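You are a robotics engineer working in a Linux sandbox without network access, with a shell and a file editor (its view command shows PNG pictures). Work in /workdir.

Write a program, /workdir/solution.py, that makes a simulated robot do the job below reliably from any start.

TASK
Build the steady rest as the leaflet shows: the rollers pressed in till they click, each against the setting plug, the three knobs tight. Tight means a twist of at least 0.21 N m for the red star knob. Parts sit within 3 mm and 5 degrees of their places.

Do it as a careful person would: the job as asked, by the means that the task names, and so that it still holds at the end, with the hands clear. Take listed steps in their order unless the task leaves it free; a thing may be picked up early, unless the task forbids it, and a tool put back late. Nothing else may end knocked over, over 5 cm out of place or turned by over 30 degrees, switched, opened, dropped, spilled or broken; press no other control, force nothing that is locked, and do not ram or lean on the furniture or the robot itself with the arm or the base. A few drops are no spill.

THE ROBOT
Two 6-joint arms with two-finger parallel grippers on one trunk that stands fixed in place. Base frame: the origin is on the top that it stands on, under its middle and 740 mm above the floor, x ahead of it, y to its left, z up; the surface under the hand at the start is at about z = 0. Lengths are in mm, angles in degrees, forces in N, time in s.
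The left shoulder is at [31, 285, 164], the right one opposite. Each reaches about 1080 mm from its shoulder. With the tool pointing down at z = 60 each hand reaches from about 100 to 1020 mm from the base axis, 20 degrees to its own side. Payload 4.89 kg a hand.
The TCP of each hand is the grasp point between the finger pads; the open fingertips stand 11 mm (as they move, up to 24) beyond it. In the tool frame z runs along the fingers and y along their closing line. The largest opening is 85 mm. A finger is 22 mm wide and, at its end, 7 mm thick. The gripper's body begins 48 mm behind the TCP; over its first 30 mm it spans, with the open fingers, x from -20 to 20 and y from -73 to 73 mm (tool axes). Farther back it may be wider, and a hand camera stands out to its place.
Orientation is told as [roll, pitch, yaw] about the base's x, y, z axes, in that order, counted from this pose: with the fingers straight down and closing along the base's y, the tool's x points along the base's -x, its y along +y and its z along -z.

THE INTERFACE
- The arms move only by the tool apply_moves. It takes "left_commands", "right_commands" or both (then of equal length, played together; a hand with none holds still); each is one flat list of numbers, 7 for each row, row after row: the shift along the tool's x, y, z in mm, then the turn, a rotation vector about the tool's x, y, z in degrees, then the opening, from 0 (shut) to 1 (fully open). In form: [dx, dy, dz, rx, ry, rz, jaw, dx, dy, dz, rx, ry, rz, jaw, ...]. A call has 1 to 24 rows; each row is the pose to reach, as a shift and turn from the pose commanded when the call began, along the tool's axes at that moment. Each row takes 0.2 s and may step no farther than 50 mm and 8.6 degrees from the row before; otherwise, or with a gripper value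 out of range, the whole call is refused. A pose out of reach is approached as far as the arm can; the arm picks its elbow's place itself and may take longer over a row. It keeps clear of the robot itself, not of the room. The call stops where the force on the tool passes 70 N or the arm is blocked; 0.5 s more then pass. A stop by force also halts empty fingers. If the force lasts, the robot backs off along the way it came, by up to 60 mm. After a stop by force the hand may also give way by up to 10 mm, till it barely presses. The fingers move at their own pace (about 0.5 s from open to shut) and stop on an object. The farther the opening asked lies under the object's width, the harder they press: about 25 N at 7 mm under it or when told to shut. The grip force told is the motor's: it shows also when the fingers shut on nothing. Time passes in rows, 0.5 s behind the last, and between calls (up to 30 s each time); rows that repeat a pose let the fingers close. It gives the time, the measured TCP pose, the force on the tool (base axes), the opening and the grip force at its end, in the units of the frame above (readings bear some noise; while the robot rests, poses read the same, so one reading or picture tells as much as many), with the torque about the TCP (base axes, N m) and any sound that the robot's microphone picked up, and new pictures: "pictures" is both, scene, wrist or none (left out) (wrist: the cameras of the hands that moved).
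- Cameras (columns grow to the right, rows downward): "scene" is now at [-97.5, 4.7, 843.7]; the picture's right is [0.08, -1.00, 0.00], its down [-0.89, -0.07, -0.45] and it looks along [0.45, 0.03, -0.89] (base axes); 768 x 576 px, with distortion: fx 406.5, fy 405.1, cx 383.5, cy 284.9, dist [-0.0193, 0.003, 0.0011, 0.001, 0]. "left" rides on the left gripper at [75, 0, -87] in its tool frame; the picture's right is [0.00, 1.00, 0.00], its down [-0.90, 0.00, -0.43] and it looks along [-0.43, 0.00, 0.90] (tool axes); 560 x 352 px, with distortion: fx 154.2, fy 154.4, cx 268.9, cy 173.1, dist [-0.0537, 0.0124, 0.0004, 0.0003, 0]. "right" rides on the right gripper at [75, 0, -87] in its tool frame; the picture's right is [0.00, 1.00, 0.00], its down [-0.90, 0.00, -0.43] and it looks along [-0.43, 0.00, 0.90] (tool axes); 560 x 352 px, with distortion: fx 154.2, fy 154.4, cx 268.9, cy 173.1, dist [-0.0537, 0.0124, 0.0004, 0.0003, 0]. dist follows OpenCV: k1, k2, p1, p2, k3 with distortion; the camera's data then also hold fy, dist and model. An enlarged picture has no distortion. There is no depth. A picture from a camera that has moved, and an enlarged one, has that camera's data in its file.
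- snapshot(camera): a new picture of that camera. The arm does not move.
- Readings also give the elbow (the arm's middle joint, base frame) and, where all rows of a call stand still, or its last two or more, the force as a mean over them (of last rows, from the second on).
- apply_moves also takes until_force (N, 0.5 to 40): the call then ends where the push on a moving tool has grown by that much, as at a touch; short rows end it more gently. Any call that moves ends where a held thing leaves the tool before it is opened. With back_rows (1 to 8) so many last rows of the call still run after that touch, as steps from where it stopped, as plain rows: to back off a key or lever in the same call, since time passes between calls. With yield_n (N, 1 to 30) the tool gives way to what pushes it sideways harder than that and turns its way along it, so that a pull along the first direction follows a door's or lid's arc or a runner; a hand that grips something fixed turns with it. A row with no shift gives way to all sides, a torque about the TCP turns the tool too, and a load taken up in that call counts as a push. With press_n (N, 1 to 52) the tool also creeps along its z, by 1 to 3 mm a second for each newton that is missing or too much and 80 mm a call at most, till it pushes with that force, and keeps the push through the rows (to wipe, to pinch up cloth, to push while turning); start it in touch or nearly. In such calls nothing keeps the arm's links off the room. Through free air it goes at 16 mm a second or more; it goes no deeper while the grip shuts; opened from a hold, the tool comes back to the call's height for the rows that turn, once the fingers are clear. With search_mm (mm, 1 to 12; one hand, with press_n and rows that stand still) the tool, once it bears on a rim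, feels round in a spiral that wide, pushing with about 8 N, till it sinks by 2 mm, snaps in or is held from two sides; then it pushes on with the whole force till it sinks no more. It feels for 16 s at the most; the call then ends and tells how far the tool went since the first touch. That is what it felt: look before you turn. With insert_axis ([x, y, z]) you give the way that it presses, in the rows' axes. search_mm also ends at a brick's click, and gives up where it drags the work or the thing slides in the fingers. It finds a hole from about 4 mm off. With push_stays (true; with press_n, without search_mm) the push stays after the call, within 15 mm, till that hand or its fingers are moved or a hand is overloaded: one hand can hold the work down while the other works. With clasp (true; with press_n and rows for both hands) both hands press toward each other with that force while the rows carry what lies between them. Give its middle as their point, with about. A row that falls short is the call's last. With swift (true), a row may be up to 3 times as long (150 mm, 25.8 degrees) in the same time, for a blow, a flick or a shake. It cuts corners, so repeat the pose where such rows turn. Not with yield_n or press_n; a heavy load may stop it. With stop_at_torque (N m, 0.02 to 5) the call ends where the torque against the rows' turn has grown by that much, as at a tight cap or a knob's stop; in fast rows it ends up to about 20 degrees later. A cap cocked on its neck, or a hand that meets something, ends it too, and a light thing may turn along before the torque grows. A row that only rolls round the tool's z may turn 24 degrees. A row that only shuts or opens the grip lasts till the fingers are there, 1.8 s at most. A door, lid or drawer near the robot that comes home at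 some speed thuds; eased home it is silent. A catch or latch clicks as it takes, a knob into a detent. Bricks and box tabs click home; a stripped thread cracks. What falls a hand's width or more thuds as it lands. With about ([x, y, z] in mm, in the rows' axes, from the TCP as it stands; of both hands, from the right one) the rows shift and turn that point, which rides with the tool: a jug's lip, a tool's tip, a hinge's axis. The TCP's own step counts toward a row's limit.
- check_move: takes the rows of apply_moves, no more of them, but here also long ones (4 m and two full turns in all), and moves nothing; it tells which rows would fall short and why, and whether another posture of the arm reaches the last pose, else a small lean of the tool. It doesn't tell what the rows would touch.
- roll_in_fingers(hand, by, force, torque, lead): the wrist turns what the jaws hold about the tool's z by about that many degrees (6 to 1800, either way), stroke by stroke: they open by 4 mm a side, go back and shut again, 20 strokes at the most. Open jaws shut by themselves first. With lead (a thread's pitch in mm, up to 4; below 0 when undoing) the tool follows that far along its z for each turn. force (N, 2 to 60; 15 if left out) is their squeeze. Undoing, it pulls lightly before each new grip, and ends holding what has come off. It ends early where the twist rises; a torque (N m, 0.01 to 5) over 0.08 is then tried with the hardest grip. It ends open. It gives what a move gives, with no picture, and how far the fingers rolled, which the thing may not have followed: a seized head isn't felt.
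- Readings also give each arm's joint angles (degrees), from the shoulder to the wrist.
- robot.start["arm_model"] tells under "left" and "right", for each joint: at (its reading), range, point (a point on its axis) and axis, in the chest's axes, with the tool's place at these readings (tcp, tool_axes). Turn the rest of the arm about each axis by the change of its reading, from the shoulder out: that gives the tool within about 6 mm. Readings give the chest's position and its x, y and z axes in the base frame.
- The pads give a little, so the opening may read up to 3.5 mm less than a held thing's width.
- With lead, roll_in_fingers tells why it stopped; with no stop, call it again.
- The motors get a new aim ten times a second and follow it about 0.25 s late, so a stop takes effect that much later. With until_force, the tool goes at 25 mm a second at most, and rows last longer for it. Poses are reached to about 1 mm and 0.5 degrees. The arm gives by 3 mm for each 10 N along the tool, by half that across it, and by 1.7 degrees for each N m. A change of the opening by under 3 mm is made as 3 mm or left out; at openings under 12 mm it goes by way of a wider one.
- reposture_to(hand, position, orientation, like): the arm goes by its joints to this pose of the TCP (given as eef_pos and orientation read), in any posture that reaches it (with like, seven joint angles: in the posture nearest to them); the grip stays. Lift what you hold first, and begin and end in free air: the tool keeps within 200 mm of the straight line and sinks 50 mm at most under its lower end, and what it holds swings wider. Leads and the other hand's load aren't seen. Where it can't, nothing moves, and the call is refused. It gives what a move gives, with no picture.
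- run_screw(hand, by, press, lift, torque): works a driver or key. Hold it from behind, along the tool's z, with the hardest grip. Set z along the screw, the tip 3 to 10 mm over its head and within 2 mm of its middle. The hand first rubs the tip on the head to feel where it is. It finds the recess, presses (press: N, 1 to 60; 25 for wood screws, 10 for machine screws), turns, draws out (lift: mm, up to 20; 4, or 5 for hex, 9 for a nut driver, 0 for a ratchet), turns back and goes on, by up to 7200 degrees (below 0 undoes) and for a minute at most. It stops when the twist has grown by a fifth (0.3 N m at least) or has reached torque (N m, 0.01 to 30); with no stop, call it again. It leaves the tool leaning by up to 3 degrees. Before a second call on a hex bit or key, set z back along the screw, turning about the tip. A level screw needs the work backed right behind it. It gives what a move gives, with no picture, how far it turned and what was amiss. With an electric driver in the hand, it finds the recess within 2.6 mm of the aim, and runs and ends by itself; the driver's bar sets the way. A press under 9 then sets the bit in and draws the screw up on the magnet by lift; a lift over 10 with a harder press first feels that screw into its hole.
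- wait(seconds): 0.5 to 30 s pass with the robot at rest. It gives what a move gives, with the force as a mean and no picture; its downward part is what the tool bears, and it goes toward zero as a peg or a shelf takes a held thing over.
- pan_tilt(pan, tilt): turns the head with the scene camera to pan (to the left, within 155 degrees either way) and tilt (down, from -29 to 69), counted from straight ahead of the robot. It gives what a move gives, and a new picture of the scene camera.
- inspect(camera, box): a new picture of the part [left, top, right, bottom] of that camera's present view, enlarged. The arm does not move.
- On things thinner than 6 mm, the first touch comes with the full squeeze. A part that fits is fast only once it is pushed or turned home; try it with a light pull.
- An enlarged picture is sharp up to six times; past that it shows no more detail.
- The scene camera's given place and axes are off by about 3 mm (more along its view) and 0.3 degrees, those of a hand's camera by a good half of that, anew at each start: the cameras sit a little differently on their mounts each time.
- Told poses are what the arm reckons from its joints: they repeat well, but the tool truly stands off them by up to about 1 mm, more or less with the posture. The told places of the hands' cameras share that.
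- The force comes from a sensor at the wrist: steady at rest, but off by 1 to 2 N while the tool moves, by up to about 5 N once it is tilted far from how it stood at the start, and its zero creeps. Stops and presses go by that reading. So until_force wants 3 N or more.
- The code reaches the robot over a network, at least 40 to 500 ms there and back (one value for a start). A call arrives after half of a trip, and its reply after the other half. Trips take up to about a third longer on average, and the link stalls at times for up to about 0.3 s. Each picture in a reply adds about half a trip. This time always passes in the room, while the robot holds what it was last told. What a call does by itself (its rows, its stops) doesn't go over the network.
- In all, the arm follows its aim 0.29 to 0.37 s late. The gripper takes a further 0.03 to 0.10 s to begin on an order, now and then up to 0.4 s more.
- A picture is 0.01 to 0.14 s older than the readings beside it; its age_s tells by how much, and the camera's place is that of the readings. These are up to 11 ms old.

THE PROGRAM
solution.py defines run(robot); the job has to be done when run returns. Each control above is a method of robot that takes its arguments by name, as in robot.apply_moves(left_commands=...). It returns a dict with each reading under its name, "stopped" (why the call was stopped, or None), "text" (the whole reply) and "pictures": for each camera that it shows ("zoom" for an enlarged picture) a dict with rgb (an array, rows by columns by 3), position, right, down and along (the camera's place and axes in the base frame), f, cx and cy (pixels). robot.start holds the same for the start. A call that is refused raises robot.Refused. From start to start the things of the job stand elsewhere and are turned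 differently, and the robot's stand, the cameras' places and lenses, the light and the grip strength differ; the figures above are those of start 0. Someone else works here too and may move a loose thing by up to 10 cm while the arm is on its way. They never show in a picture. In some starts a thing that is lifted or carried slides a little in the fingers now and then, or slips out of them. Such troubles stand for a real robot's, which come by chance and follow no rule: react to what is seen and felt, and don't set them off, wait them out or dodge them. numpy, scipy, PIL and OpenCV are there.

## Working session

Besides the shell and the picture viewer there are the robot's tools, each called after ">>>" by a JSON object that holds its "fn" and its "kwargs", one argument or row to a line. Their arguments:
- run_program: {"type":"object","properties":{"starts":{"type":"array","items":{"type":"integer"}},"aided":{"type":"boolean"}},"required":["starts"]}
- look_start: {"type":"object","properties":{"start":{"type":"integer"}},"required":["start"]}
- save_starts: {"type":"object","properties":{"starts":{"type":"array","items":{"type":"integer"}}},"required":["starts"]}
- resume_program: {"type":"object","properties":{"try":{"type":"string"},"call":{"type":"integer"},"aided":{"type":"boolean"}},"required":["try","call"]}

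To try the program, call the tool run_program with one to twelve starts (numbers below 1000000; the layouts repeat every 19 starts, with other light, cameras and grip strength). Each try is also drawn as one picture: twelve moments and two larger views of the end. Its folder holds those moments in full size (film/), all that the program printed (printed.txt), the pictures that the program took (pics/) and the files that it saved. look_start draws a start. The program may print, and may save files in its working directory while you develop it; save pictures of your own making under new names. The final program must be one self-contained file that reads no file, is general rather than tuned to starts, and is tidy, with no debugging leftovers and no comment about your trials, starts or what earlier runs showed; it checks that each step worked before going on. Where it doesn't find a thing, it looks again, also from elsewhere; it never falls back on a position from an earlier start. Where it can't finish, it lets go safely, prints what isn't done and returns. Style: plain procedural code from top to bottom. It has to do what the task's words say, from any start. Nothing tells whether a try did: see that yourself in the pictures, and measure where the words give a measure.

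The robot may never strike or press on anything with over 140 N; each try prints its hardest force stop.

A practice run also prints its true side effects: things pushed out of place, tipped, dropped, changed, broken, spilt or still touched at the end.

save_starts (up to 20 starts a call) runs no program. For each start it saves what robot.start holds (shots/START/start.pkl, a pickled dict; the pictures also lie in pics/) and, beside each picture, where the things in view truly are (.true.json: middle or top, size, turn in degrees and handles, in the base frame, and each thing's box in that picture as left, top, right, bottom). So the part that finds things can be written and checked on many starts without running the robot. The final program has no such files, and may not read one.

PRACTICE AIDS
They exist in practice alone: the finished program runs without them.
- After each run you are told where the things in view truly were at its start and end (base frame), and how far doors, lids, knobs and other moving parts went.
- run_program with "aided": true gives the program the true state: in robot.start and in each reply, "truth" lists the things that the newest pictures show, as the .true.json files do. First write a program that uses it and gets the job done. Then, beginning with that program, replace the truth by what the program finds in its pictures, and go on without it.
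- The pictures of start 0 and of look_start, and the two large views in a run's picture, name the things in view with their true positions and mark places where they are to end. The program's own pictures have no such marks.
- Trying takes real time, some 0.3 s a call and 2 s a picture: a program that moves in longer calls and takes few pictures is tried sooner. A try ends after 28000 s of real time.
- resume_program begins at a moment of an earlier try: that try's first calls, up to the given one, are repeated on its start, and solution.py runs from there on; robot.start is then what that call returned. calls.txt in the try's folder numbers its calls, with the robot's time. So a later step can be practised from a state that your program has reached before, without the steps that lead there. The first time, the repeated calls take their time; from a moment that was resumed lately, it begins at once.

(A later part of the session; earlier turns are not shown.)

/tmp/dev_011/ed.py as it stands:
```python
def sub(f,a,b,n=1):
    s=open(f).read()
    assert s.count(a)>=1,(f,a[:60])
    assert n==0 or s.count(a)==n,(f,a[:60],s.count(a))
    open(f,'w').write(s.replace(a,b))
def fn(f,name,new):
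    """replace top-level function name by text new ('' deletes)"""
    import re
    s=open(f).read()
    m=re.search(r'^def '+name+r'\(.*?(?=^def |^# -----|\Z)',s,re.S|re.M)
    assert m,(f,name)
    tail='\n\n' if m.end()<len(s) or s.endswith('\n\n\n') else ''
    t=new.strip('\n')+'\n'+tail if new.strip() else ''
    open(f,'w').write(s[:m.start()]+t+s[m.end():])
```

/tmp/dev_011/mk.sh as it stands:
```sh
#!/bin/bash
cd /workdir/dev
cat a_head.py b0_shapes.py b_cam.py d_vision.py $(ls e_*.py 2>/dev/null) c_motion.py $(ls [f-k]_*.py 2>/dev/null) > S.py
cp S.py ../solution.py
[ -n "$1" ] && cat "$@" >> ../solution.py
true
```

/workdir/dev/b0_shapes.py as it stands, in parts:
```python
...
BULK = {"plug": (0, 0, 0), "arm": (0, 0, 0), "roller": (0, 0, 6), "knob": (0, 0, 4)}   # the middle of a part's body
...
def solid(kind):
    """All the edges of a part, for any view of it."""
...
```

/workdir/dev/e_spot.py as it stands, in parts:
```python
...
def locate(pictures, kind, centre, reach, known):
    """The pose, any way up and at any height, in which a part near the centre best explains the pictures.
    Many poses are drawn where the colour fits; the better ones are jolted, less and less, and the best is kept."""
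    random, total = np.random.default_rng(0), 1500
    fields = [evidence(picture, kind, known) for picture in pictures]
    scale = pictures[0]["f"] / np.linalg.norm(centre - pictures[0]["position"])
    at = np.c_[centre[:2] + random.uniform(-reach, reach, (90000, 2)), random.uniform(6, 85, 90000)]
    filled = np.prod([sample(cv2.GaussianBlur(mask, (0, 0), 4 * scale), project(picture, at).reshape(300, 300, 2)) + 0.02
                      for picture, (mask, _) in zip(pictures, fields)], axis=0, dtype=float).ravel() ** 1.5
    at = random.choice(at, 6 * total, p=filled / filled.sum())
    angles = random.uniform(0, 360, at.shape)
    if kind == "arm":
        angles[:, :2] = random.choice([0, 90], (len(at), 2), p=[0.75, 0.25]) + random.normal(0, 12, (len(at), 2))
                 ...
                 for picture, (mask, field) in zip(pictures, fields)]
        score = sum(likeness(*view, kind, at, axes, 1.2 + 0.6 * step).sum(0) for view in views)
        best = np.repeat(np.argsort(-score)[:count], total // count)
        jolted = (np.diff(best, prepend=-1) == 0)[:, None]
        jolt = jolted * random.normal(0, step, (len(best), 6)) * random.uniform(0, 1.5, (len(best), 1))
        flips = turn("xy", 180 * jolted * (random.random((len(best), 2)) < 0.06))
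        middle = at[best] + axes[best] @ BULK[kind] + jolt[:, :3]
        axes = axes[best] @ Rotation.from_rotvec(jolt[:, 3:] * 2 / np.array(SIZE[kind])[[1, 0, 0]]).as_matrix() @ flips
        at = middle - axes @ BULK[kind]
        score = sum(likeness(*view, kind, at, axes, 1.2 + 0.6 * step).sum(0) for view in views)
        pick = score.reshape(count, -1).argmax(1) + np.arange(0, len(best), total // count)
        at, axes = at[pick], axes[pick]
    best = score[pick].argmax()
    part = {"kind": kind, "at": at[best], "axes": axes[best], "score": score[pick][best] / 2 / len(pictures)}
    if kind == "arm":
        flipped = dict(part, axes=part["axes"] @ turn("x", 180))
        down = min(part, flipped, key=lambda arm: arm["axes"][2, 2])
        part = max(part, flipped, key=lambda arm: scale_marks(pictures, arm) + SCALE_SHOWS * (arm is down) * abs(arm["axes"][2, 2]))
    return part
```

```bash
cd /workdir/dev; python - <<'E'
from ed import *
sub('e_spot.py',"""        at = middle - axes @ BULK[kind]
""","""        at = middle - axes @ BULK[kind]
        at[:, 2] = np.maximum(at[:, 2], -(axes[:, 2] @ corners.T).min(1) - 1.5)
""")
sub('e_spot.py',"""    random, total = np.random.default_rng(0), 1500
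""","""    random, total, corners = np.random.default_rng(0), 1500, solid(kind)[:, :3]
""")
E
./mk.sh x_drop.py; python t5.py knob n | grep BAD
```

```text
4 knob [ 0.6 -0.8 -7.6] z44 t1/180 e1.03 3.7s BAD
13 knob [  4.2   2.2 -15.8] z59 t62/67 e0.50 3.8s BAD
14 knob [  7.1  -3.4 -22.2] z38 t12/108 e0.47 3.7s BAD
15 knob [ -6.9  -1.  -27.4] z47 t82/90 e0.51 3.7s BAD
39 knob [ 0.6  1.  -1. ] z12 t6/180 e0.82 2.6s BAD
46 knob [-1.  -0.3 -7.9] z44 t3/180 e0.95 4.1s BAD
52 knob [-1.  -0.2  5.3] z15 t91/90 e0.75 3.9s BAD
66 knob [-2.9 -1.4 -0.2] z12 t14/180 e0.45 3.7s BAD
67 knob [  8.1   2.3 -37.3] z70 t90/48 e0.30 3.8s BAD
```

>>> {"fn": "run_program", "kwargs": {
  "starts": [0,1,2,3,4,5,7,8,13,14,15,16],
  "aided": true
}}

```text
start 0: the program ran to its end; ended at 1316 s after 816 calls; force stops 0; side effects: none; picture: runs/013_start0/film.png
truly, at the start (base frame, mm): setting plug middle [169.0, -140.0, 26.0], turned -123.0 degrees; slotted arm middle [155.0, -50.0, 7.0], turned -14.0 degrees; slotted arm middle [367.0, 312.0, 7.0], turned 82.0 degrees; slotted arm middle [336.0, 226.0, 7.0], turned -169.0 degrees; bronze roller middle [399.0, -158.0, 12.0], turned -180.0 degrees; red star knob middle [281.0, -125.0, 12.0], turned -56.0 degrees; bronze roller middle [608.0, -177.0, 12.0], turned 46.0 degrees; red star knob middle [324.0, -205.0, 12.0], turned 5.0 degrees; bronze roller middle [417.0, -247.0, 12.0], turned 69.0 degrees; red star knob middle [311.0, -258.0, 12.0], turned -140.0 degrees; leaflet middle [649.0, 110.0, 133.0], turned -87.0 degrees; brass clamp collar middle [380.0, -660.0, 7.0], turned -90.0 degrees
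truly, at the end (base frame, mm): setting plug middle [170.0, 50.0, 15.0], turned 150.0 degrees; slotted arm middle [155.0, -50.0, 7.0], turned -14.0 degrees; slotted arm middle [367.0, 312.0, 7.0], turned 82.0 degrees; slotted arm middle [336.0, 226.0, 7.0], turned -169.0 degrees; bronze roller middle [399.0, -158.0, 12.0], turned -180.0 degrees; red star knob middle [200.0, -120.0, 12.0], turned -56.0 degrees; bronze roller middle [608.0, -177.0, 12.0], turned 46.0 degrees; red star knob middle [324.0, -205.0, 12.0], turned 5.0 degrees; bronze roller middle [417.0, -247.0, 12.0], turned 69.0 degrees; red star knob middle [311.0, -258.0, 12.0], turned -140.0 degrees; leaflet middle [649.0, 110.0, 133.0], turned -87.0 degrees

start 1: the program ran to its end; ended at 323 s after 144 calls; force stops 1, the hardest at 124 N; side effects: steady plug is still touched; picture: runs/013_start1/film.png
truly, at the start (base frame, mm): setting plug middle [272.0, -138.0, 26.0], turned -23.0 degrees; slotted arm middle [175.0, 145.0, 7.0], turned -70.0 degrees; slotted arm middle [363.0, 352.0, 7.0], turned -128.0 degrees; slotted arm middle [362.0, 199.0, 7.0], turned -4.0 degrees; bronze roller middle [498.0, -124.0, 12.0], turned 27.0 degrees; red star knob middle [215.0, -57.0, 12.0], turned -95.0 degrees; bronze roller middle [603.0, -256.0, 12.0], turned 119.0 degrees; red star knob middle [373.0, -189.0, 12.0], turned -90.0 degrees; bronze roller middle [492.0, -391.0, 12.0], turned -162.0 degrees; red star knob middle [248.0, -238.0, 12.0], turned 7.0 degrees; leaflet middle [652.0, 30.0, 133.0], turned -92.0 degrees
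truly, at the end (base frame, mm): setting plug middle [289.0, -87.0, 137.0], turned -48.0 degrees; slotted arm middle [175.0, 145.0, 7.0], turned -70.0 degrees; slotted arm middle [363.0, 352.0, 7.0], turned -128.0 degrees; slotted arm middle [362.0, 199.0, 7.0], turned -4.0 degrees; bronze roller middle [498.0, -124.0, 12.0], turned 27.0 degrees; red star knob middle [215.0, -57.0, 12.0], turned -95.0 degrees; bronze roller middle [603.0, -256.0, 12.0], turned 119.0 degrees; red star knob middle [373.0, -189.0, 12.0], turned -90.0 degrees; bronze roller middle [492.0, -391.0, 12.0], turned -162.0 degrees; red star knob middle [248.0, -238.0, 12.0], turned 7.0 degrees; leaflet middle [652.0, 30.0, 133.0], turned -92.0 degrees

start 2: the program ran to its end; ended at 935 s after 464 calls; force stops 1, the hardest at 80 N; side effects: none; picture: runs/013_start2/film.png
truly, at the start (base frame, mm): setting plug middle [75.0, -184.0, 26.0], turned -114.0 degrees; slotted arm middle [392.0, 195.0, 7.0], turned -100.0 degrees; slotted arm middle [229.0, -242.0, 7.0], turned -178.0 degrees; slotted arm middle [209.0, 302.0, 7.0], turned -154.0 degrees; bronze roller middle [291.0, -177.0, 12.0], turned 41.0 degrees; red star knob middle [166.0, -190.0, 12.0], turned -32.0 degrees; bronze roller middle [350.0, -275.0, 16.0], turned -90.0 degrees; red star knob middle [123.0, -271.0, 12.0], turned -86.0 degrees; bronze roller middle [311.0, -324.0, 11.0], turned -88.0 degrees; red star knob middle [259.0, -370.0, 12.0], turned 64.0 degrees; leaflet middle [536.0, -116.0, 133.0], turned -88.0 degrees; brass clamp collar middle [280.0, -710.0, 7.0], turned -90.0 degrees; centre cone middle [180.0, -710.0, 20.0], turned -90.0 degrees; leaflet middle [549.0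, -950.0, 133.0], turned -90.0 degrees
truly, at the end (base frame, mm): setting plug middle [195.0, 199.0, 15.0], turned 125.0 degrees; slotted arm middle [392.0, 195.0, 7.0], turned -100.0 degrees; slotted arm middle [229.0, -242.0, 7.0], turned -178.0 degrees; slotted arm middle [209.0, 302.0, 7.0], turned -154.0 degrees; bronze roller middle [291.0, -177.0, 12.0], turned 41.0 degrees; red star knob middle [166.0, -190.0, 12.0], turned -32.0 degrees; bronze roller middle [350.0, -275.0, 16.0], turned -90.0 degrees; red star knob middle [123.0, -271.0, 12.0], turned -86.0 degrees; bronze roller middle [311.0, -324.0, 11.0], turned -88.0 degrees; red star knob middle [259.0, -370.0, 12.0], turned 64.0 degrees

start 3: the program ran to its end; ended at 1615 s after 968 calls; force stops 0; side effects: none; picture: runs/013_start3/film.png
truly, at the start (base frame, mm): setting plug middle [175.0, -278.0, 26.0], turned -91.0 degrees; slotted arm middle [229.0, 121.0, 7.0], turned -119.0 degrees; slotted arm middle [348.0, 158.0, 7.0], turned -38.0 degrees; slotted arm middle [123.0, 107.0, 7.0], turned -4.0 degrees; bronze roller middle [438.0, -232.0, 11.0], turned 131.0 degrees; red star knob middle [328.0, -228.0, 12.0], turned -48.0 degrees; bronze roller middle [508.0, -354.0, 12.0], turned -131.0 degrees; red star knob middle [234.0, -292.0, 12.0], turned 163.0 degrees; bronze roller middle [369.0, -398.0, 12.0], turned 143.0 degrees; red star knob middle [275.0, -448.0, 12.0], turned -73.0 degrees; centre cone middle [230.0, -760.0, 20.0], turned -90.0 degrees; brass clamp collar middle [330.0, -760.0, 7.0], turned -90.0 degrees; leaflet middle [598.0, -16.0, 133.0], turned -95.0 degrees; leaflet middle [599.0, -1000.0, 133.0], turned -90.0 degrees
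truly, at the end (base frame, mm): setting plug middle [310.0, -60.0, 44.0], turned 168.0 degrees; slotted arm middle [343.0, -3.0, 39.0], turned 60.0 degrees; slotted arm middle [244.0, -60.0, 39.0], turned -180.0 degrees; slotted arm middle [343.0, -116.0, 39.0], turned -61.0 degrees; bronze roller middle [367.0, -283.0, 11.0], turned -18.0 degrees; red star knob middle [336.0, -308.0, 15.0], turned 69.0 degrees; bronze roller middle [295.0, 125.0, 12.0], turned -85.0 degrees; red star knob middle [245.0, -301.0, 12.0], turned 158.0 degrees; bronze roller middle [325.0, -34.0, 47.0], turned -7.0 degrees; red star knob middle [275.0, -448.0, 12.0], turned -73.0 degrees; leaflet middle [598.0, -16.0, 133.0], turned -95.0 degrees

start 4: the program ran to its end; ended at 663 s after 305 calls; force stops 1, the hardest at 72 N; side effects: steady plug is still touched; picture: runs/013_start4/film.png
truly, at the start (base frame, mm): setting plug middle [197.0, 23.0, 26.0], turned -4.0 degrees; slotted arm middle [148.0, 256.0, 7.0], turned -98.0 degrees; slotted arm middle [406.0, 391.0, 7.0], turned 18.0 degrees; slotted arm middle [370.0, 307.0, 7.0], turned -172.0 degrees; bronze roller middle [390.0, -51.0, 12.0], turned 179.0 degrees; red star knob middle [202.0, -51.0, 12.0], turned -138.0 degrees; bronze roller middle [357.0, -134.0, 12.0], turned -165.0 degrees; red star knob middle [292.0, -123.0, 12.0], turned -160.0 degrees; bronze roller middle [543.0, -128.0, 12.0], turned 98.0 degrees; red star knob middle [251.0, -197.0, 12.0], turned -28.0 degrees; leaflet middle [632.0, 124.0, 133.0], turned -87.0 degrees
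truly, at the end (base frame, mm): setting plug middle [186.0, 28.0, 58.0], turned 136.0 degrees; slotted arm middle [148.0, 256.0, 7.0], turned -98.0 degrees; slotted arm middle [406.0, 391.0, 7.0], turned 18.0 degrees; slotted arm middle [370.0, 307.0, 7.0], turned -172.0 degrees; bronze roller middle [390.0, -51.0, 12.0], turned 179.0 degrees; red star knob middle [202.0, -51.0, 12.0], turned -138.0 degrees; bronze roller middle [357.0, -134.0, 12.0], turned -165.0 degrees; red star knob middle [292.0, -123.0, 12.0], turned -160.0 degrees; bronze roller middle [543.0, -128.0, 12.0], turned 98.0 degrees; red star knob middle [251.0, -197.0, 12.0], turned -28.0 degrees; leaflet middle [632.0, 124.0, 133.0], turned -87.0 degrees

start 5: the program ran to its end; ended at 1229 s after 630 calls; force stops 2, the hardest at 70 N; side effects: none; picture: runs/013_start5/film.png
truly, at the start (base frame, mm): setting plug middle [135.0, -131.0, 26.0], turned 31.0 degrees; slotted arm middle [85.0, 52.0, 7.0], turned -111.0 degrees; slotted arm middle [252.0, 219.0, 7.0], turned -166.0 degrees; slotted arm middle [373.0, 292.0, 7.0], turned -35.0 degrees; bronze roller middle [413.0, -142.0, 12.0], turned -71.0 degrees; red star knob middle [266.0, -147.0, 12.0], turned 8.0 degrees; bronze roller middle [535.0, -162.0, 12.0], turned 90.0 degrees; red star knob middle [126.0, -227.0, 12.0], turned -177.0 degrees; bronze roller middle [497.0, -292.0, 12.0], turned 111.0 degrees; leaflet middle [552.0, 107.0, 133.0], turned -93.0 degrees
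truly, at the end (base frame, mm): setting plug middle [184.0, 237.0, 15.0], turned -87.0 degrees; slotted arm middle [85.0, 52.0, 7.0], turned -111.0 degrees; slotted arm middle [252.0, 219.0, 7.0], turned -166.0 degrees; slotted arm middle [373.0, 292.0, 7.0], turned -35.0 degrees; bronze roller middle [413.0, -142.0, 12.0], turned -71.0 degrees; red star knob middle [266.0, -147.0, 12.0], turned 8.0 degrees; bronze roller middle [535.0, -162.0, 12.0], turned 90.0 degrees; red star knob middle [126.0, -227.0, 12.0], turned -177.0 degrees; bronze roller middle [497.0, -292.0, 12.0], turned 111.0 degrees; red star knob middle [216.0, -387.0, 12.0], turned 42.0 degrees

start 7: the program ran to its end; ended at 777 s after 429 calls; force stops 2, the hardest at 73 N; side effects: none; picture: runs/013_start7/film.png
truly, at the start (base frame, mm): setting plug middle [248.0, -152.0, 26.0], turned 60.0 degrees; slotted arm middle [376.0, 248.0, 7.0], turned 127.0 degrees; slotted arm middle [64.0, 91.0, 7.0], turned -94.0 degrees; slotted arm middle [272.0, 339.0, 7.0], turned -68.0 degrees; bronze roller middle [296.0, -193.0, 12.0], turned 98.0 degrees; red star knob middle [305.0, -122.0, 12.0], turned 82.0 degrees; bronze roller middle [350.0, -225.0, 16.0], turned -90.0 degrees; red star knob middle [188.0, -255.0, 12.0], turned 10.0 degrees; bronze roller middle [319.0, -283.0, 12.0], turned -170.0 degrees; red star knob middle [352.0, -371.0, 12.0], turned -137.0 degrees; leaflet middle [559.0, 40.0, 133.0], turned -90.0 degrees; leaflet middle [549.0, -900.0, 133.0], turned -90.0 degrees; brass clamp collar middle [280.0, -660.0, 7.0], turned -90.0 degrees; centre cone middle [180.0, -660.0, 20.0], turned -90.0 degrees
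truly, at the end (base frame, mm): setting plug middle [127.0, 104.0, 15.0], turned -167.0 degrees; slotted arm middle [376.0, 248.0, 7.0], turned 127.0 degrees; slotted arm middle [64.0, 91.0, 7.0], turned -94.0 degrees; slotted arm middle [272.0, 339.0, 7.0], turned -68.0 degrees; bronze roller middle [296.0, -193.0, 12.0], turned 98.0 degrees; red star knob middle [305.0, -122.0, 12.0], turned 82.0 degrees; bronze roller middle [350.0, -225.0, 16.0], turned -90.0 degrees; red star knob middle [188.0, -255.0, 12.0], turned 10.0 degrees; bronze roller middle [319.0, -283.0, 12.0], turned -170.0 degrees; red star knob middle [352.0, -371.0, 12.0], turned -137.0 degrees

start 8: the program ran to its end; ended at 1075 s after 686 calls; force stops 0; side effects: none; picture: runs/013_start8/film.png
truly, at the start (base frame, mm): setting plug middle [324.0, -215.0, 26.0], turned 68.0 degrees; slotted arm middle [233.0, 280.0, 7.0], turned 125.0 degrees; slotted arm middle [398.0, 253.0, 7.0], turned -94.0 degrees; slotted arm middle [186.0, 98.0, 7.0], turned -52.0 degrees; bronze roller middle [518.0, -176.0, 12.0], turned -86.0 degrees; red star knob middle [284.0, -114.0, 12.0], turned 73.0 degrees; bronze roller middle [450.0, -225.0, 16.0], turned -90.0 degrees; red star knob middle [382.0, -164.0, 12.0], turned 177.0 degrees; bronze roller middle [539.0, -241.0, 12.0], turned 147.0 degrees; red star knob middle [364.0, -320.0, 12.0], turned 89.0 degrees; leaflet middle [648.0, 64.0, 133.0], turned -95.0 degrees; brass clamp collar middle [380.0, -660.0, 7.0], turned -90.0 degrees
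truly, at the end (base frame, mm): setting plug middle [170.0, -25.0, 15.0], turned 146.0 degrees; slotted arm middle [233.0, 280.0, 7.0], turned 125.0 degrees; slotted arm middle [398.0, 253.0, 7.0], turned -94.0 degrees; slotted arm middle [186.0, 98.0, 7.0], turned -52.0 degrees; bronze roller middle [518.0, -176.0, 12.0], turned -86.0 degrees; red star knob middle [284.0, -114.0, 12.0], turned 73.0 degrees; bronze roller middle [450.0, -225.0, 16.0], turned -90.0 degrees; red star knob middle [382.0, -164.0, 12.0], turned 177.0 degrees; bronze roller middle [539.0, -241.0, 12.0], turned 147.0 degrees; red star knob middle [364.0, -320.0, 12.0], turned 89.0 degrees; leaflet middle [648.0, 64.0, 133.0], turned -95.0 degrees

start 13: the program ran to its end; ended at 932 s after 446 calls; force stops 1, the hardest at 77 N; side effects: none; picture: runs/013_start13/film.png
truly, at the start (base frame, mm): setting plug middle [253.0, -279.0, 26.0], turned 25.0 degrees; slotted arm middle [278.0, 177.0, 7.0], turned -102.0 degrees; slotted arm middle [387.0, 172.0, 7.0], turned 158.0 degrees; slotted arm middle [494.0, 236.0, 7.0], turned 14.0 degrees; bronze roller middle [518.0, -183.0, 12.0], turned -135.0 degrees; red star knob middle [191.0, -119.0, 12.0], turned 87.0 degrees; bronze roller middle [408.0, -275.0, 11.0], turned -91.0 degrees; red star knob middle [277.0, -167.0, 12.0], turned -87.0 degrees; bronze roller middle [542.0, -350.0, 12.0], turned 31.0 degrees; red star knob middle [381.0, -330.0, 12.0], turned -29.0 degrees; leaflet middle [659.0, -10.0, 133.0], turned -90.0 degrees; brass clamp collar middle [380.0, -710.0, 7.0], turned -90.0 degrees; centre cone middle [280.0, -710.0, 20.0], turned -90.0 degrees
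truly, at the end (base frame, mm): setting plug middle [170.0, 0.0, 15.0], turned -3.0 degrees; slotted arm middle [278.0, 177.0, 7.0], turned -102.0 degrees; slotted arm middle [387.0, 172.0, 7.0], turned 158.0 degrees; slotted arm middle [494.0, 236.0, 7.0], turned 14.0 degrees; bronze roller middle [518.0, -183.0, 12.0], turned -135.0 degrees; red star knob middle [191.0, -119.0, 12.0], turned 87.0 degrees; bronze roller middle [408.0, -275.0, 11.0], turned -91.0 degrees; red star knob middle [277.0, -167.0, 12.0], turned -87.0 degrees; bronze roller middle [542.0, -350.0, 12.0], turned 31.0 degrees; red star knob middle [381.0, -330.0, 12.0], turned -29.0 degrees; leaflet middle [660.0, -10.0, 133.0], turned -90.0 degrees

start 14: the program ran to its end; ended at 1143 s after 613 calls; force stops 0; side effects: steady plug on the floor; picture: runs/013_start14/film.png
truly, at the start (base frame, mm): setting plug middle [100.0, -39.0, 26.0], turned 32.0 degrees; slotted arm middle [153.0, 132.0, 7.0], turned 45.0 degrees; slotted arm middle [468.0, 313.0, 7.0], turned 90.0 degrees; slotted arm middle [231.0, 335.0, 7.0], turned -32.0 degrees; bronze roller middle [335.0, -97.0, 12.0], turned -54.0 degrees; red star knob middle [280.0, -67.0, 12.0], turned -29.0 degrees; bronze roller middle [415.0, -180.0, 12.0], turned 123.0 degrees; red star knob middle [256.0, -229.0, 12.0], turned 83.0 degrees; bronze roller middle [424.0, -273.0, 11.0], turned 160.0 degrees; red star knob middle [352.0, -213.0, 12.0], turned -45.0 degrees; leaflet middle [639.0, 174.0, 133.0], turned -88.0 degrees
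truly, at the end (base frame, mm): slotted arm middle [153.0, 132.0, 7.0], turned 45.0 degrees; slotted arm middle [468.0, 313.0, 7.0], turned 90.0 degrees; slotted arm middle [231.0, 335.0, 7.0], turned -32.0 degrees; bronze roller middle [335.0, -97.0, 12.0], turned -54.0 degrees; red star knob middle [280.0, -67.0, 12.0], turned -29.0 degrees; bronze roller middle [415.0, -180.0, 12.0], turned 123.0 degrees; red star knob middle [256.0, -229.0, 12.0], turned 83.0 degrees; bronze roller middle [424.0, -273.0, 11.0], turned 160.0 degrees; red star knob middle [352.0, -213.0, 12.0], turned -45.0 degrees; leaflet middle [639.0, 174.0, 133.0], turned -88.0 degrees

start 15: the program ran to its end; ended at 1204 s after 732 calls; force stops 0; side effects: none; picture: runs/013_start15/film.png
truly, at the start (base frame, mm): setting plug middle [290.0, 12.0, 26.0], turned -42.0 degrees; slotted arm middle [174.0, 189.0, 7.0], turned -64.0 degrees; slotted arm middle [466.0, 384.0, 7.0], turned -53.0 degrees; bronze roller middle [507.0, -68.0, 12.0], turned 171.0 degrees; red star knob middle [384.0, -16.0, 12.0], turned -69.0 degrees; bronze roller middle [409.0, -81.0, 11.0], turned -90.0 degrees; red star knob middle [188.0, 1.0, 12.0], turned 105.0 degrees; bronze roller middle [441.0, -231.0, 12.0], turned 112.0 degrees; red star knob middle [326.0, -77.0, 12.0], turned -85.0 degrees; leaflet middle [668.0, 150.0, 133.0], turned -90.0 degrees; brass clamp collar middle [380.0, -510.0, 7.0], turned -90.0 degrees; centre cone middle [280.0, -510.0, 20.0], turned -90.0 degrees
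truly, at the end (base frame, mm): setting plug middle [345.0, -175.0, 15.0], turned -10.0 degrees; slotted arm middle [170.0, 352.0, 7.0], turned 62.0 degrees; slotted arm middle [174.0, 189.0, 7.0], turned -64.0 degrees; slotted arm middle [466.0, 384.0, 7.0], turned -53.0 degrees; bronze roller middle [507.0, -68.0, 12.0], turned 171.0 degrees; red star knob middle [408.0, -8.0, 14.0], turned -145.0 degrees; bronze roller middle [410.0, -81.0, 11.0], turned -92.0 degrees; red star knob middle [188.0, 1.0, 12.0], turned 105.0 degrees; bronze roller middle [441.0, -231.0, 12.0], turned 112.0 degrees; red star knob middle [326.0, -77.0, 12.0], turned -85.0 degrees; leaflet middle [669.0, 150.0, 133.0], turned -90.0 degrees

start 16: the program ran to its end; ended at 858 s after 479 calls; force stops 1, the hardest at 81 N; side effects: none; picture: runs/013_start16/film.png
truly, at the start (base frame, mm): setting plug middle [67.0, -113.0, 26.0], turned -69.0 degrees; slotted arm middle [135.0, 153.0, 7.0], turned -123.0 degrees; slotted arm middle [31.0, 223.0, 7.0], turned 18.0 degrees; slotted arm middle [248.0, 211.0, 7.0], turned -50.0 degrees; bronze roller middle [400.0, -152.0, 12.0], turned 174.0 degrees; red star knob middle [164.0, -220.0, 12.0], turned 1.0 degrees; bronze roller middle [288.0, -196.0, 12.0], turned 0.0 degrees; red star knob middle [221.0, -292.0, 12.0], turned -104.0 degrees; bronze roller middle [309.0, -301.0, 12.0], turned 47.0 degrees; red star knob middle [81.0, -281.0, 12.0], turned -121.0 degrees; leaflet middle [559.0, -10.0, 133.0], turned -90.0 degrees; brass clamp collar middle [280.0, -710.0, 7.0], turned -90.0 degrees
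truly, at the end (base frame, mm): setting plug middle [256.0, -108.0, 58.0], turned -63.0 degrees; slotted arm middle [135.0, 153.0, 7.0], turned -123.0 degrees; slotted arm middle [31.0, 223.0, 7.0], turned 18.0 degrees; slotted arm middle [248.0, 211.0, 7.0], turned -50.0 degrees; bronze roller middle [400.0, -152.0, 12.0], turned 174.0 degrees; red star knob middle [164.0, -220.0, 12.0], turned 1.0 degrees; bronze roller middle [288.0, -196.0, 12.0], turned 0.0 degrees; red star knob middle [221.0, -292.0, 12.0], turned -104.0 degrees; bronze roller middle [309.0, -301.0, 12.0], turned 47.0 degrees; red star knob middle [81.0, -281.0, 12.0], turned -121.0 degrees
```

```bash
cd /workdir/runs; for s in 1 2 4 16; do echo "== $s"; cut -c1-230 013_start$s/log.txt | grep -v survey | head -48; done
```

```text
== 1
20 STEP plug 0
58 calib right 0.81 [-2.11, 2.28] [-2.42, 2.03, 2.59, -0.11, -0.02, -0.0] [0.09, -0.08, -0.08, 0.14, -0.02, -0.07]
67   ident plug[273.3, -137.5, 26.0]y-0.0t0.0s0.75u0.76 
78   take plug [273.29, -137.45, 53.0, 45.0, 0.0] [-0.19, -0.35, 0.3] 30.0 [-0.2, -0.7, 0.2]
86 DROP [440.25, 21.28, 110.48, 9.61, -30.0]
86 SETBACK plug dropped
102 STEP plug 0
129   ident plug[472.3, 26.2, 26.0]y0.0t0.0s0.26u0.09 
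145   stray 110 plug[569.1, 10.1, 49.3]y174.4t59.2s0.45u0.00
167   stray 20 plug[575.0, 17.2, 29.6]y0.8t46.7s0.43u0.00
189   stray 110 plug[467.1, 26.5, 57.2]y46.5t2.7s0.61u0.00
209   stray 20 plug[466.7, 26.7, 57.2]y-84.7t3.1s0.59u0.00
229   take plug [466.72, 26.67, 82.25, 45.0, 0.0] [0.28, 0.33, -0.25] 29.6 [0.3, -0.7, -0.1]
241   set down [270.24, -149.6, 51.57, 59.07, 0.0] [270.0, -149.7, 50.6] [0.3, -0.6, -1.8]
253   ident plug[268.8, -150.6, 26.0]y-0.0t0.0s0.73u0.57 
270   stray 110 plug[269.0, -150.5, 24.4]y3.7t0.5s0.56u0.00
291   stray 20 plug[268.9, -150.7, 25.4]y19.8t0.1s0.53u0.00
310   take plug [268.95, -150.65, 52.41, 30.0, 0.0] [0.35, 0.25, 0.49] 29.6 [0.5, -0.8, 0.1]
312   ! None stopped in row 12 (right hand): the force on the tool passed its limit at 124 N (the readings are from after the stop); the commanded pose is now the measured one [308.0, -71.6, 70.2]
316 SETBACK plug the hand was stopped on its way
318 SETBACK plug there is no free spot on the mat
320 SETBACK plug there is no free spot on the mat
322 SETBACK plug there is no free spot on the mat
322 GAVE UP plug
== 2
20 STEP plug 0
52 calib left 0.81 [1.44, -1.62] [1.33, -1.36, 0.65, 0.05, -0.02, -0.0] [-0.01, 0.06, -0.06, -0.07, 0.07, 0.01]
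59   ident plug[74.5, -184.4, 26.0]y-0.1t0.0s0.67u0.69 
67   take plug [74.45, -184.44, 53.0, 0.0, 0.0] [-0.05, -0.56, 0.0] 29.9 [-0.1, 0.8, 0.5]
75 DROP [229.46, -3.31, 102.03, -92.5, -30.0]
75 SETBACK plug dropped
91 STEP plug 0
124 calib right 0.84 [-0.55, 0.31] [-0.02, -0.22, -3.84, -0.11, 0.04, 0.0] [-0.14, 0.11, 0.12, -0.02, 0.0, -0.08]
135   stray 110 plug[196.2, -50.5, 46.0]y115.3t87.1s0.55u0.00
152   stray 20 plug[196.0, -50.5, 46.8]y-55.5t88.6s0.52u0.00
166   take plug [195.99, -50.53, 65.82, 122.01, 0.0] [0.11, 0.43, -0.02] 51.9 [0.0, -0.5, 0.6]
177   set down [194.82, 200.25, 34.61, 125.54, 0.0] [194.8, 200.1, 33.9] [0.4, 0.1, -2.2]
187   ident plug[189.2, 186.1, 26.0]y0.0t0.0s0.17u0.11 
199   stray 110 plug[196.2, 196.1, 16.4]y114.7t83.8s0.47u0.00
217   stray 20 plug[195.1, 200.2, 13.8]y124.9t89.2s0.42u0.00
236   stray 110 plug[234.5, -24.5, 24.4]y121.9t58.4s0.39u0.00
254   stray 110 plug[292.0, -2.8, 27.5]y-65.0t37.1s0.38u0.00
272   stray 110 plug[456.1, 78.3, 30.7]y71.2t30.4s0.45u0.00
290   stray 110 plug[175.7, -110.2, 17.1]y83.7t81.2s0.48u0.00
308   stray 20 plug[173.4, -108.8, 14.0]y-93.3t88.8s0.48u0.00
343 SETBACK plug the fingers came down on something by the plug
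358 STEP plug 0
387   stray 110 plug[174.4, -108.4, 14.4]y91.2t87.8s0.48u0.00
404   stray 20 plug[174.7, -106.0, 16.9]y-62.8t81.9s0.45u0.00
422   stray 110 plug[359.2, -95.5, 27.3]y14.0t45.9s0.44u0.00
441   stray 110 plug[194.8, 200.1, 13.5]y127.7t89.7s0.54u0.00
458   stray 20 plug[194.6, 200.2, 14.4]y-62.3t88.0s0.45u0.00
467   no route [50.05, -0.23, 174.9, 210.0, 0.0] [50.0, 0.0, 175.0, 90.0, 0.0] 3 right hand would fall short: row 3, 4 (row 3: the arm would meet the robot's body; short by 0.0 mm and 25.0 degrees; no clear posture reaches the las
467   no route [50.05, -0.23, 174.9, 210.0, 0.0] [50.0, 0.0, 175.0, 60.0, 0.0] 3 right hand would fall short: row 3, 4 (row 3: the arm would meet the robot's body; short by 0.0 mm and 55.0 degrees; another posture of the arm reach
467   no route [50.05, -0.23, 174.9, 210.0, 0.0] [50.0, 0.0, 175.0, 60.0, 0.0] 3 right hand would fall short: row 3, 4 (row 3: the arm would meet the robot's body; short by 30.0 mm and 32.0 degrees; another posture of the arm reac
467   no route [50.05, -0.23, 174.9, 210.0, 0.0] [50.0, 0.0, 175.0, 60.0, 0.0] 3 right hand would fall short: row 3, 4 (row 3: the arm would meet the robot's body; short by 57.0 mm and 61.0 degrees; another posture of the arm reac
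467   no route [50.05, -0.23, 174.9, 210.0, 0.0] [50.0, 0.0, 175.0, 60.0, 0.0] 3 right hand would fall short: row 3, 4 (row 3: the arm would meet the robot's body; short by 41.0 mm and 22.0 degrees; another posture of the arm reac
467   no route [50.05, -0.23, 174.9, 210.0, 0.0] [50.0, 0.0, 175.0, 60.0, 0.0] 3 right hand would fall short: row 3, 4 (row 3: the arm would meet the robot's body; short by 0.0 mm and 55.0 degrees; another posture of the arm reach
467   no route [50.05, -0.23, 174.9, 210.0, 0.0] [50.0, 0.0, 175.0, 30.0, 0.0] 4 right hand would fall short: row 3, 4, 5 (row 3: the arm would meet the robot's body; short by 0.0 mm and 25.0 degrees; another posture of the arm re
467   no route [50.05, -0.23, 174.9, 210.0, 0.0] [50.0, 0.0, 175.0, 30.0, 0.0] 4 right hand would fall short: row 4, 5 (row 4: the arm would meet the robot's body; short by 47.0 mm and 46.0 degrees; another posture of the arm reac
476   no route [50.15, 0.05, 174.88, 30.0, 0.0] [50.0, 55.0, 175.0, -30.0, 0.0] 3 right hand would fall short: row 2, 3, 4 (row 2: the arm would meet the robot's body; short by 22.0 mm and 24.0 degrees; another posture of the arm 
476   no route [50.15, 0.05, 174.88, 30.0, 0.0] [50.0, 55.0, 175.0, -30.0, 0.0] 3 right hand would fall short: row 3, 4 (row 3: the arm would meet the robot's body; short by 91.0 mm and 28.0 degrees; another posture of the arm rea
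476   no route [50.15, 0.05, 174.88, 30.0, 0.0] [50.0, 55.0, 175.0, -30.0, 0.0] 3 right hand would fall short: row 2, 3, 4 (row 2: the arm would meet the robot's body; short by 88.0 mm and 27.0 degrees; another posture of the arm 
476   no route [50.15, 0.05, 174.88, 30.0, 0.0] [50.0, 55.0, 175.0, -30.0, 0.0] 3 right hand would fall short: row 3, 4 (row 3: the arm would meet the robot's body; short by 106.0 mm and 19.0 degrees; another posture of the arm re
476   no route [50.15, 0.05, 174.88, 30.0, 0.0] [50.0, 55.0, 175.0, -30.0, 0.0] 3 right hand would fall short: row 2, 3, 4 (row 2: the arm would meet the robot's body; short by 22.0 mm and 24.0 degrees; another posture of the arm 
480   stray 110 plug[162.3, -87.5, 14.6]y-177.9t89.7s0.45u0.00
498   stray 110 plug[365.0, -108.4, 14.2]y98.0t88.3s0.51u0.00
516   stray 20 plug[366.9, -108.6, 13.4]y-90.7t90.0s0.47u0.00
552   take plug [366.95, -108.6, 38.41, -90.69, 0.0] [0.05, -0.1, 0.09] 0.0 [-0.4, 0.2, -0.6]
552 SETBACK plug the fingers missed the plug
567 STEP plug 0
594   stray 110 plug[364.5, -108.4, 13.6]y-89.6t89.6s0.47u0.00
612   stray 20 plug[364.5, -108.7, 13.5]y-90.6t90.0s0.41u0.00
== 4
17 STEP plug 0
54 calib right 0.77 [-0.09, -0.34] [-0.22, 0.09, 0.04, 0.13, 0.09, -0.0] [-0.1, 0.02, 0.06, 0.05, 0.05, -0.07]
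63   ident plug[197.2, 22.7, 26.0]y-0.0t0.0s0.69u0.64 
82   stray 110 plug[197.2, 22.8, 24.9]y126.5t0.3s0.60u0.00
103   stray 20 plug[197.1, 22.9, 25.3]y8.9t0.3s0.55u0.00
122   take plug [197.06, 22.93, 52.34, 60.0, 0.0] [0.04, 0.37, 0.36] 30.0 [-1.6, -1.3, 2.1]
124   ! None stopped in row 8 (right hand): the held thing left the tool; the commanded pose is now the measured one [224.8, 136.4, 70.5]
127 SETBACK plug the plug slipped out of the fingers
144 STEP plug 0
179   stray 110 plug[194.9, 73.4, 13.6]y33.4t89.6s0.46u0.00
199   stray 20 plug[195.3, 73.7, 14.3]y28.9t88.1s0.47u0.00
216   take plug [201.73, 63.42, 23.96, -58.19, 53.81] [0.07, 0.08, 0.54] 30.0 [0.0, 0.4, 0.3]
227   set down [164.81, 83.26, 38.47, -57.85, -34.25] [164.6, 82.7, 39.1] [-1.0, -0.4, -2.0]
238   ident plug[169.1, 76.2, 26.0]y-0.1t0.0s0.64u0.60 
252   stray 110 plug[168.9, 76.2, 24.7]y108.9t0.0s0.59u0.00
273   stray 20 plug[168.9, 76.2, 25.1]y34.4t0.2s0.57u0.00
289   take plug [168.91, 76.24, 52.07, 0.0, 0.0] [-0.01, -0.04, 0.43] 29.6 [-0.5, 0.4, 0.6]
297 DROP [334.71, 138.18, 111.6, 86.46, 0.0]
297 SETBACK plug dropped
313 STEP plug 0
347   stray 110 plug[334.2, 138.1, 57.2]y63.6t0.4s0.66u0.00
367   stray 20 plug[334.4, 138.1, 57.3]y-9.3t0.1s0.65u0.00
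383   take plug [334.41, 138.1, 73.34, 0.0, 0.0] [0.09, 0.2, 0.66] 29.6 [-0.3, 0.0, 0.9]
394   set down [170.09, 125.01, 42.73, 4.64, 0.0] [169.9, 124.4, 42.1] [-0.6, 0.1, -2.7]
404   ident plug[169.8, 124.3, 26.0]y-0.0t0.0s0.43u0.50 
424   stray 110 plug[169.6, 124.2, 24.5]y-99.3t0.4s0.61u0.00
445   stray 20 plug[169.8, 124.2, 25.4]y35.5t0.3s0.55u0.00
464   take plug [169.76, 124.24, 52.35, 75.0, 0.0] [1.04, -0.34, -0.15] 29.6 [-0.2, -0.4, 0.8]
466   ! None stopped in row 5 (right hand): the held thing left the tool; the commanded pose is now the measured one [211.4, 80.2, 100.0]
468 SETBACK plug the plug slipped out of the fingers
484 STEP plug 0
511   ident plug[169.9, 123.8, 26.0]y0.0t0.0s0.46u0.55 
524   stray 110 plug[169.7, 123.7, 24.3]y-94.4t0.4s0.59u0.00
544   stray 20 plug[169.7, 124.0, 25.0]y51.4t0.1s0.59u0.00
561   take plug [169.74, 124.02, 52.01, 75.0, 0.0] [0.36, 0.48, -0.01] 0.0 [-0.3, -0.5, 0.1]
561 SETBACK plug the fingers missed the plug
577 STEP plug 0
604   ident plug[145.4, 48.8, 26.0]y0.1t0.0s0.56u0.53 
620   stray 110 plug[145.4, 48.8, 24.1]y119.7t0.5s0.63u0.00
640   stray 20 plug[145.3, 48.6, 24.8]y119.7t0.2s0.58u0.00
657   take plug [145.33, 48.64, 51.85, -0.0, 0.0] [0.07, 0.36, -0.25] 30.0 [-0.6, -0.6, 0.7]
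659   no route [145.28, 48.77, 66.76, -0.0, 0.0] [359.8, 139.77, 47.25, 49.65, 179.8] 5 right hand would fall short: row 4, 5, 6 (row 4: joint 3 at its end (1 is at the shoulder); short by 19.0 mm and 14.0 degrees; another posture
659   ! None stopped in row 13 (right hand): the force on the tool passed its limit at 72 N (the readings are from after the stop); the commanded pose is now the measured one [210.2, 38.9, 65.7]
663 SETBACK plug the hand was stopped on its way
663 GAVE UP plug
== 16
18 STEP plug 0
49 calib right 0.84 [-1.98, -0.05] [-1.72, -0.01, -0.74, -0.0, 0.01, 0.0] [-0.08, -0.05, 0.01, 0.1, 0.07, -0.05]
56   ident plug[67.3, -112.0, 26.0]y-0.1t0.0s0.63u0.65 
65   stray 110 plug[67.0, -111.9, 24.6]y-10.8t0.2s0.60u0.00
81   stray 20 plug[67.1, -112.0, 25.6]y-96.8t0.3s0.57u0.00
96   take plug [67.06, -111.98, 52.62, 75.0, 0.0] [-0.16, 0.08, 0.08] 29.6 [0.0, -0.5, 0.9]
101 DROP [255.97, -106.75, 114.94, 84.57, 0.0]
101 SETBACK plug dropped
115 STEP plug 0
142   stray 110 plug[350.6, -108.4, 13.6]y-90.4t89.9s0.42u0.00
158   stray 110 plug[359.1, 78.2, 26.4]y159.7t48.3s0.41u0.00
174   stray 110 plug[169.3, 79.3, 27.6]y-30.8t33.9s0.37u0.00
191   stray 110 plug[475.6, -29.9, 44.6]y96.2t57.2s0.46u0.00
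213   stray 20 plug[478.3, -44.9, 36.2]y121.5t6.7s0.48u0.00
229   take plug [466.8, -44.85, 55.2, -0.0, 0.0] [0.3, 0.35, 0.4] 0.0 [0.7, 0.0, 0.3]
229 SETBACK plug the fingers missed the plug
242 STEP plug 0
270   stray 110 plug[477.7, -30.9, 44.3]y150.3t57.5s0.46u0.00
290   stray 20 plug[482.7, -26.0, 28.5]y144.8t46.9s0.44u0.00
307   stray 110 plug[356.0, -99.4, 26.1]y103.8t50.2s0.36u0.00
323   stray 110 plug[174.7, -108.6, 17.0]y-126.0t81.5s0.43u0.00
341   stray 110 plug[174.1, 92.0, 16.0]y-79.7t83.9s0.37u0.00
349   no route [50.05, -0.02, 174.9, -60.0, 0.0] [50.0, 0.0, 175.0, 60.0, 0.0] 3 right hand would fall short: row 2, 3, 4 (row 2: the arm would meet the robot's body; short by 0.0 mm and 21.0 degrees; another posture of the arm re
349   no route [50.05, -0.02, 174.9, -60.0, 0.0] [50.0, 0.0, 175.0, 60.0, 0.0] 3 right hand would fall short: row 2, 3, 4 (row 2: the arm would meet the robot's body; short by 43.0 mm and 37.0 degrees; another posture of the arm r
349   no route [50.05, -0.02, 174.9, -60.0, 0.0] [50.0, 0.0, 175.0, 60.0, 0.0] 3 right hand would fall short: row 3, 4 (row 3: the arm would meet the robot's body; short by 55.0 mm and 47.0 degrees; another posture of the arm reac
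349   no route [50.05, -0.02, 174.9, -60.0, 0.0] [50.0, 0.0, 175.0, 60.0, 0.0] 3 right hand would fall short: row 2, 3, 4 (row 2: the arm would meet the robot's body; short by 100.0 mm and 43.0 degrees; another posture of the arm 
349   no route [50.05, -0.02, 174.9, -60.0, 0.0] [50.0, 0.0, 175.0, 60.0, 0.0] 3 right hand would fall short: row 2, 3, 4 (row 2: the arm would meet the robot's body; short by 0.0 mm and 21.0 degrees; another posture of the arm re
349   no route [50.05, -0.02, 174.9, -60.0, 0.0] [50.0, 0.0, 175.0, 90.0, 0.0] 3 right hand would fall short: row 2, 3, 4 (row 2: the arm would meet the robot's body; short by 0.0 mm and 36.0 degrees; no clear posture reaches the 
349   no route [50.05, -0.02, 174.9, -60.0, 0.0] [50.0, 0.0, 175.0, 120.0, 0.0] 4 right hand would fall short: row 2, 3, 4, 5 (row 2: the arm would meet the robot's body; short by 0.0 mm and 21.0 degrees; another posture of the ar
349   no route [50.05, -0.02, 174.9, -60.0, 0.0] [50.0, 0.0, 175.0, 120.0, 0.0] 4 right hand would fall short: row 2, 3, 4, 5 (row 2: the arm would meet the robot's body; short by 36.0 mm and 36.0 degrees; another posture of the a
349   no route [50.05, -0.02, 174.9, -60.0, 0.0] [50.0, 0.0, 175.0, 120.0, 0.0] 4 right hand would fall short: row 3, 4, 5 (row 3: the arm would meet the robot's body; short by 0.0 mm and 42.0 degrees; another posture of the arm r
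349   no route [50.05, -0.02, 174.9, -60.0, 0.0] [50.0, 0.0, 175.0, 120.0, 0.0] 4 right hand would fall short: row 2, 3, 4, 5 (row 2: the arm would meet the robot's body; short by 84.0 mm and 42.0 degrees; another posture of the a
349   no route [50.05, -0.02, 174.9, -60.0, 0.0] [50.0, 0.0, 175.0, 120.0, 0.0] 4 right hand would fall short: row 2, 3, 4, 5 (row 2: the arm would meet the robot's body; short by 0.0 mm and 21.0 degrees; another posture of the ar
349   no route [50.05, -0.02, 174.9, -60.0, 0.0] [50.0, 0.0, 175.0, 150.0, 0.0] 4 right hand would fall short: row 2, 3, 4, 5 (row 2: the arm would meet the robot's body; short by 0.0 mm and 31.0 degrees; another posture of the ar
349   no route [50.05, -0.02, 174.9, -60.0, 0.0] [50.0, 0.0, 175.0, 150.0, 0.0] 4 right hand would fall short: row 2, 3, 4, 5 (row 2: the arm would meet the robot's body; short by 39.0 mm and 45.0 degrees; another posture of the a
349   no route [50.05, -0.02, 174.9, -60.0, 0.0] [50.0, 0.0, 175.0, 150.0, 0.0] 4 right hand would fall short: row 3, 4, 5 (row 3: the arm would meet the robot's body; short by 0.0 mm and 62.0 degrees; another posture of the arm r
349   no route [50.05, -0.02, 174.9, -60.0, 0.0] [50.0, 0.0, 175.0, 150.0, 0.0] 4 right hand would fall short: row 2, 3, 4, 5 (row 2: the arm would meet the robot's body; short by 88.0 mm and 51.0 degrees; another posture of the a
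349   no route [50.05, -0.02, 174.9, -60.0, 0.0] [50.0, 0.0, 175.0, 150.0, 0.0] 4 right hand would fall short: row 2, 3, 4, 5 (row 2: the arm would meet the robot's body; short by 0.0 mm and 31.0 degrees; another posture of the ar
349   no route [50.05, -0.02, 174.9, -60.0, 0.0] [11.11, -38.89, 175.0, 0.0, 0.0] 3 right hand would fall short: row 2, 3, 4 (row 2: the arm would meet the robot's body; short by 6.0 mm and 7.0 degrees; no clear posture reaches th
349   no route [50.05, -0.02, 174.9, -60.0, 0.0] [88.89, -38.89, 175.0, 30.0, 0.0] 3 right hand would fall short: row 2, 3, 4 (row 2: the arm would meet the robot's body; short by 5.0 mm and 8.0 degrees; another posture of the arm
349   no route [50.05, -0.02, 174.9, -60.0, 0.0] [88.89, -38.89, 175.0, 30.0, 0.0] 3 right hand would fall short: row 2, 3, 4 (row 2: the arm would meet the robot's body; short by 47.0 mm and 23.0 degrees; another posture of the a
359   stray 110 plug[161.0, -96.9, 17.2]y-28.6t81.4s0.39u0.00
377   stray 110 plug[364.8, -108.8, 14.7]y-90.7t87.2s0.55u0.00
393   stray 20 plug[360.4, -108.4, 13.4]y90.3t90.0s0.35u0.00
410   stray 110 plug[365.0, 91.1, 14.3]y88.6t89.0s0.51u0.00
426   stray 20 plug[358.8, 89.5, 26.6]y-50.5t71.6s0.23u0.00
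467 calib left 0.81 [1.41, -0.21] [0.8, -0.61, 1.44, -0.07, 0.12, 0.0] [-0.08, -0.05, 0.15, 0.09, -0.09, -0.03]
479   stray 110 plug[161.2, -97.5, 14.3]y3.1t88.1s0.43u0.00
```

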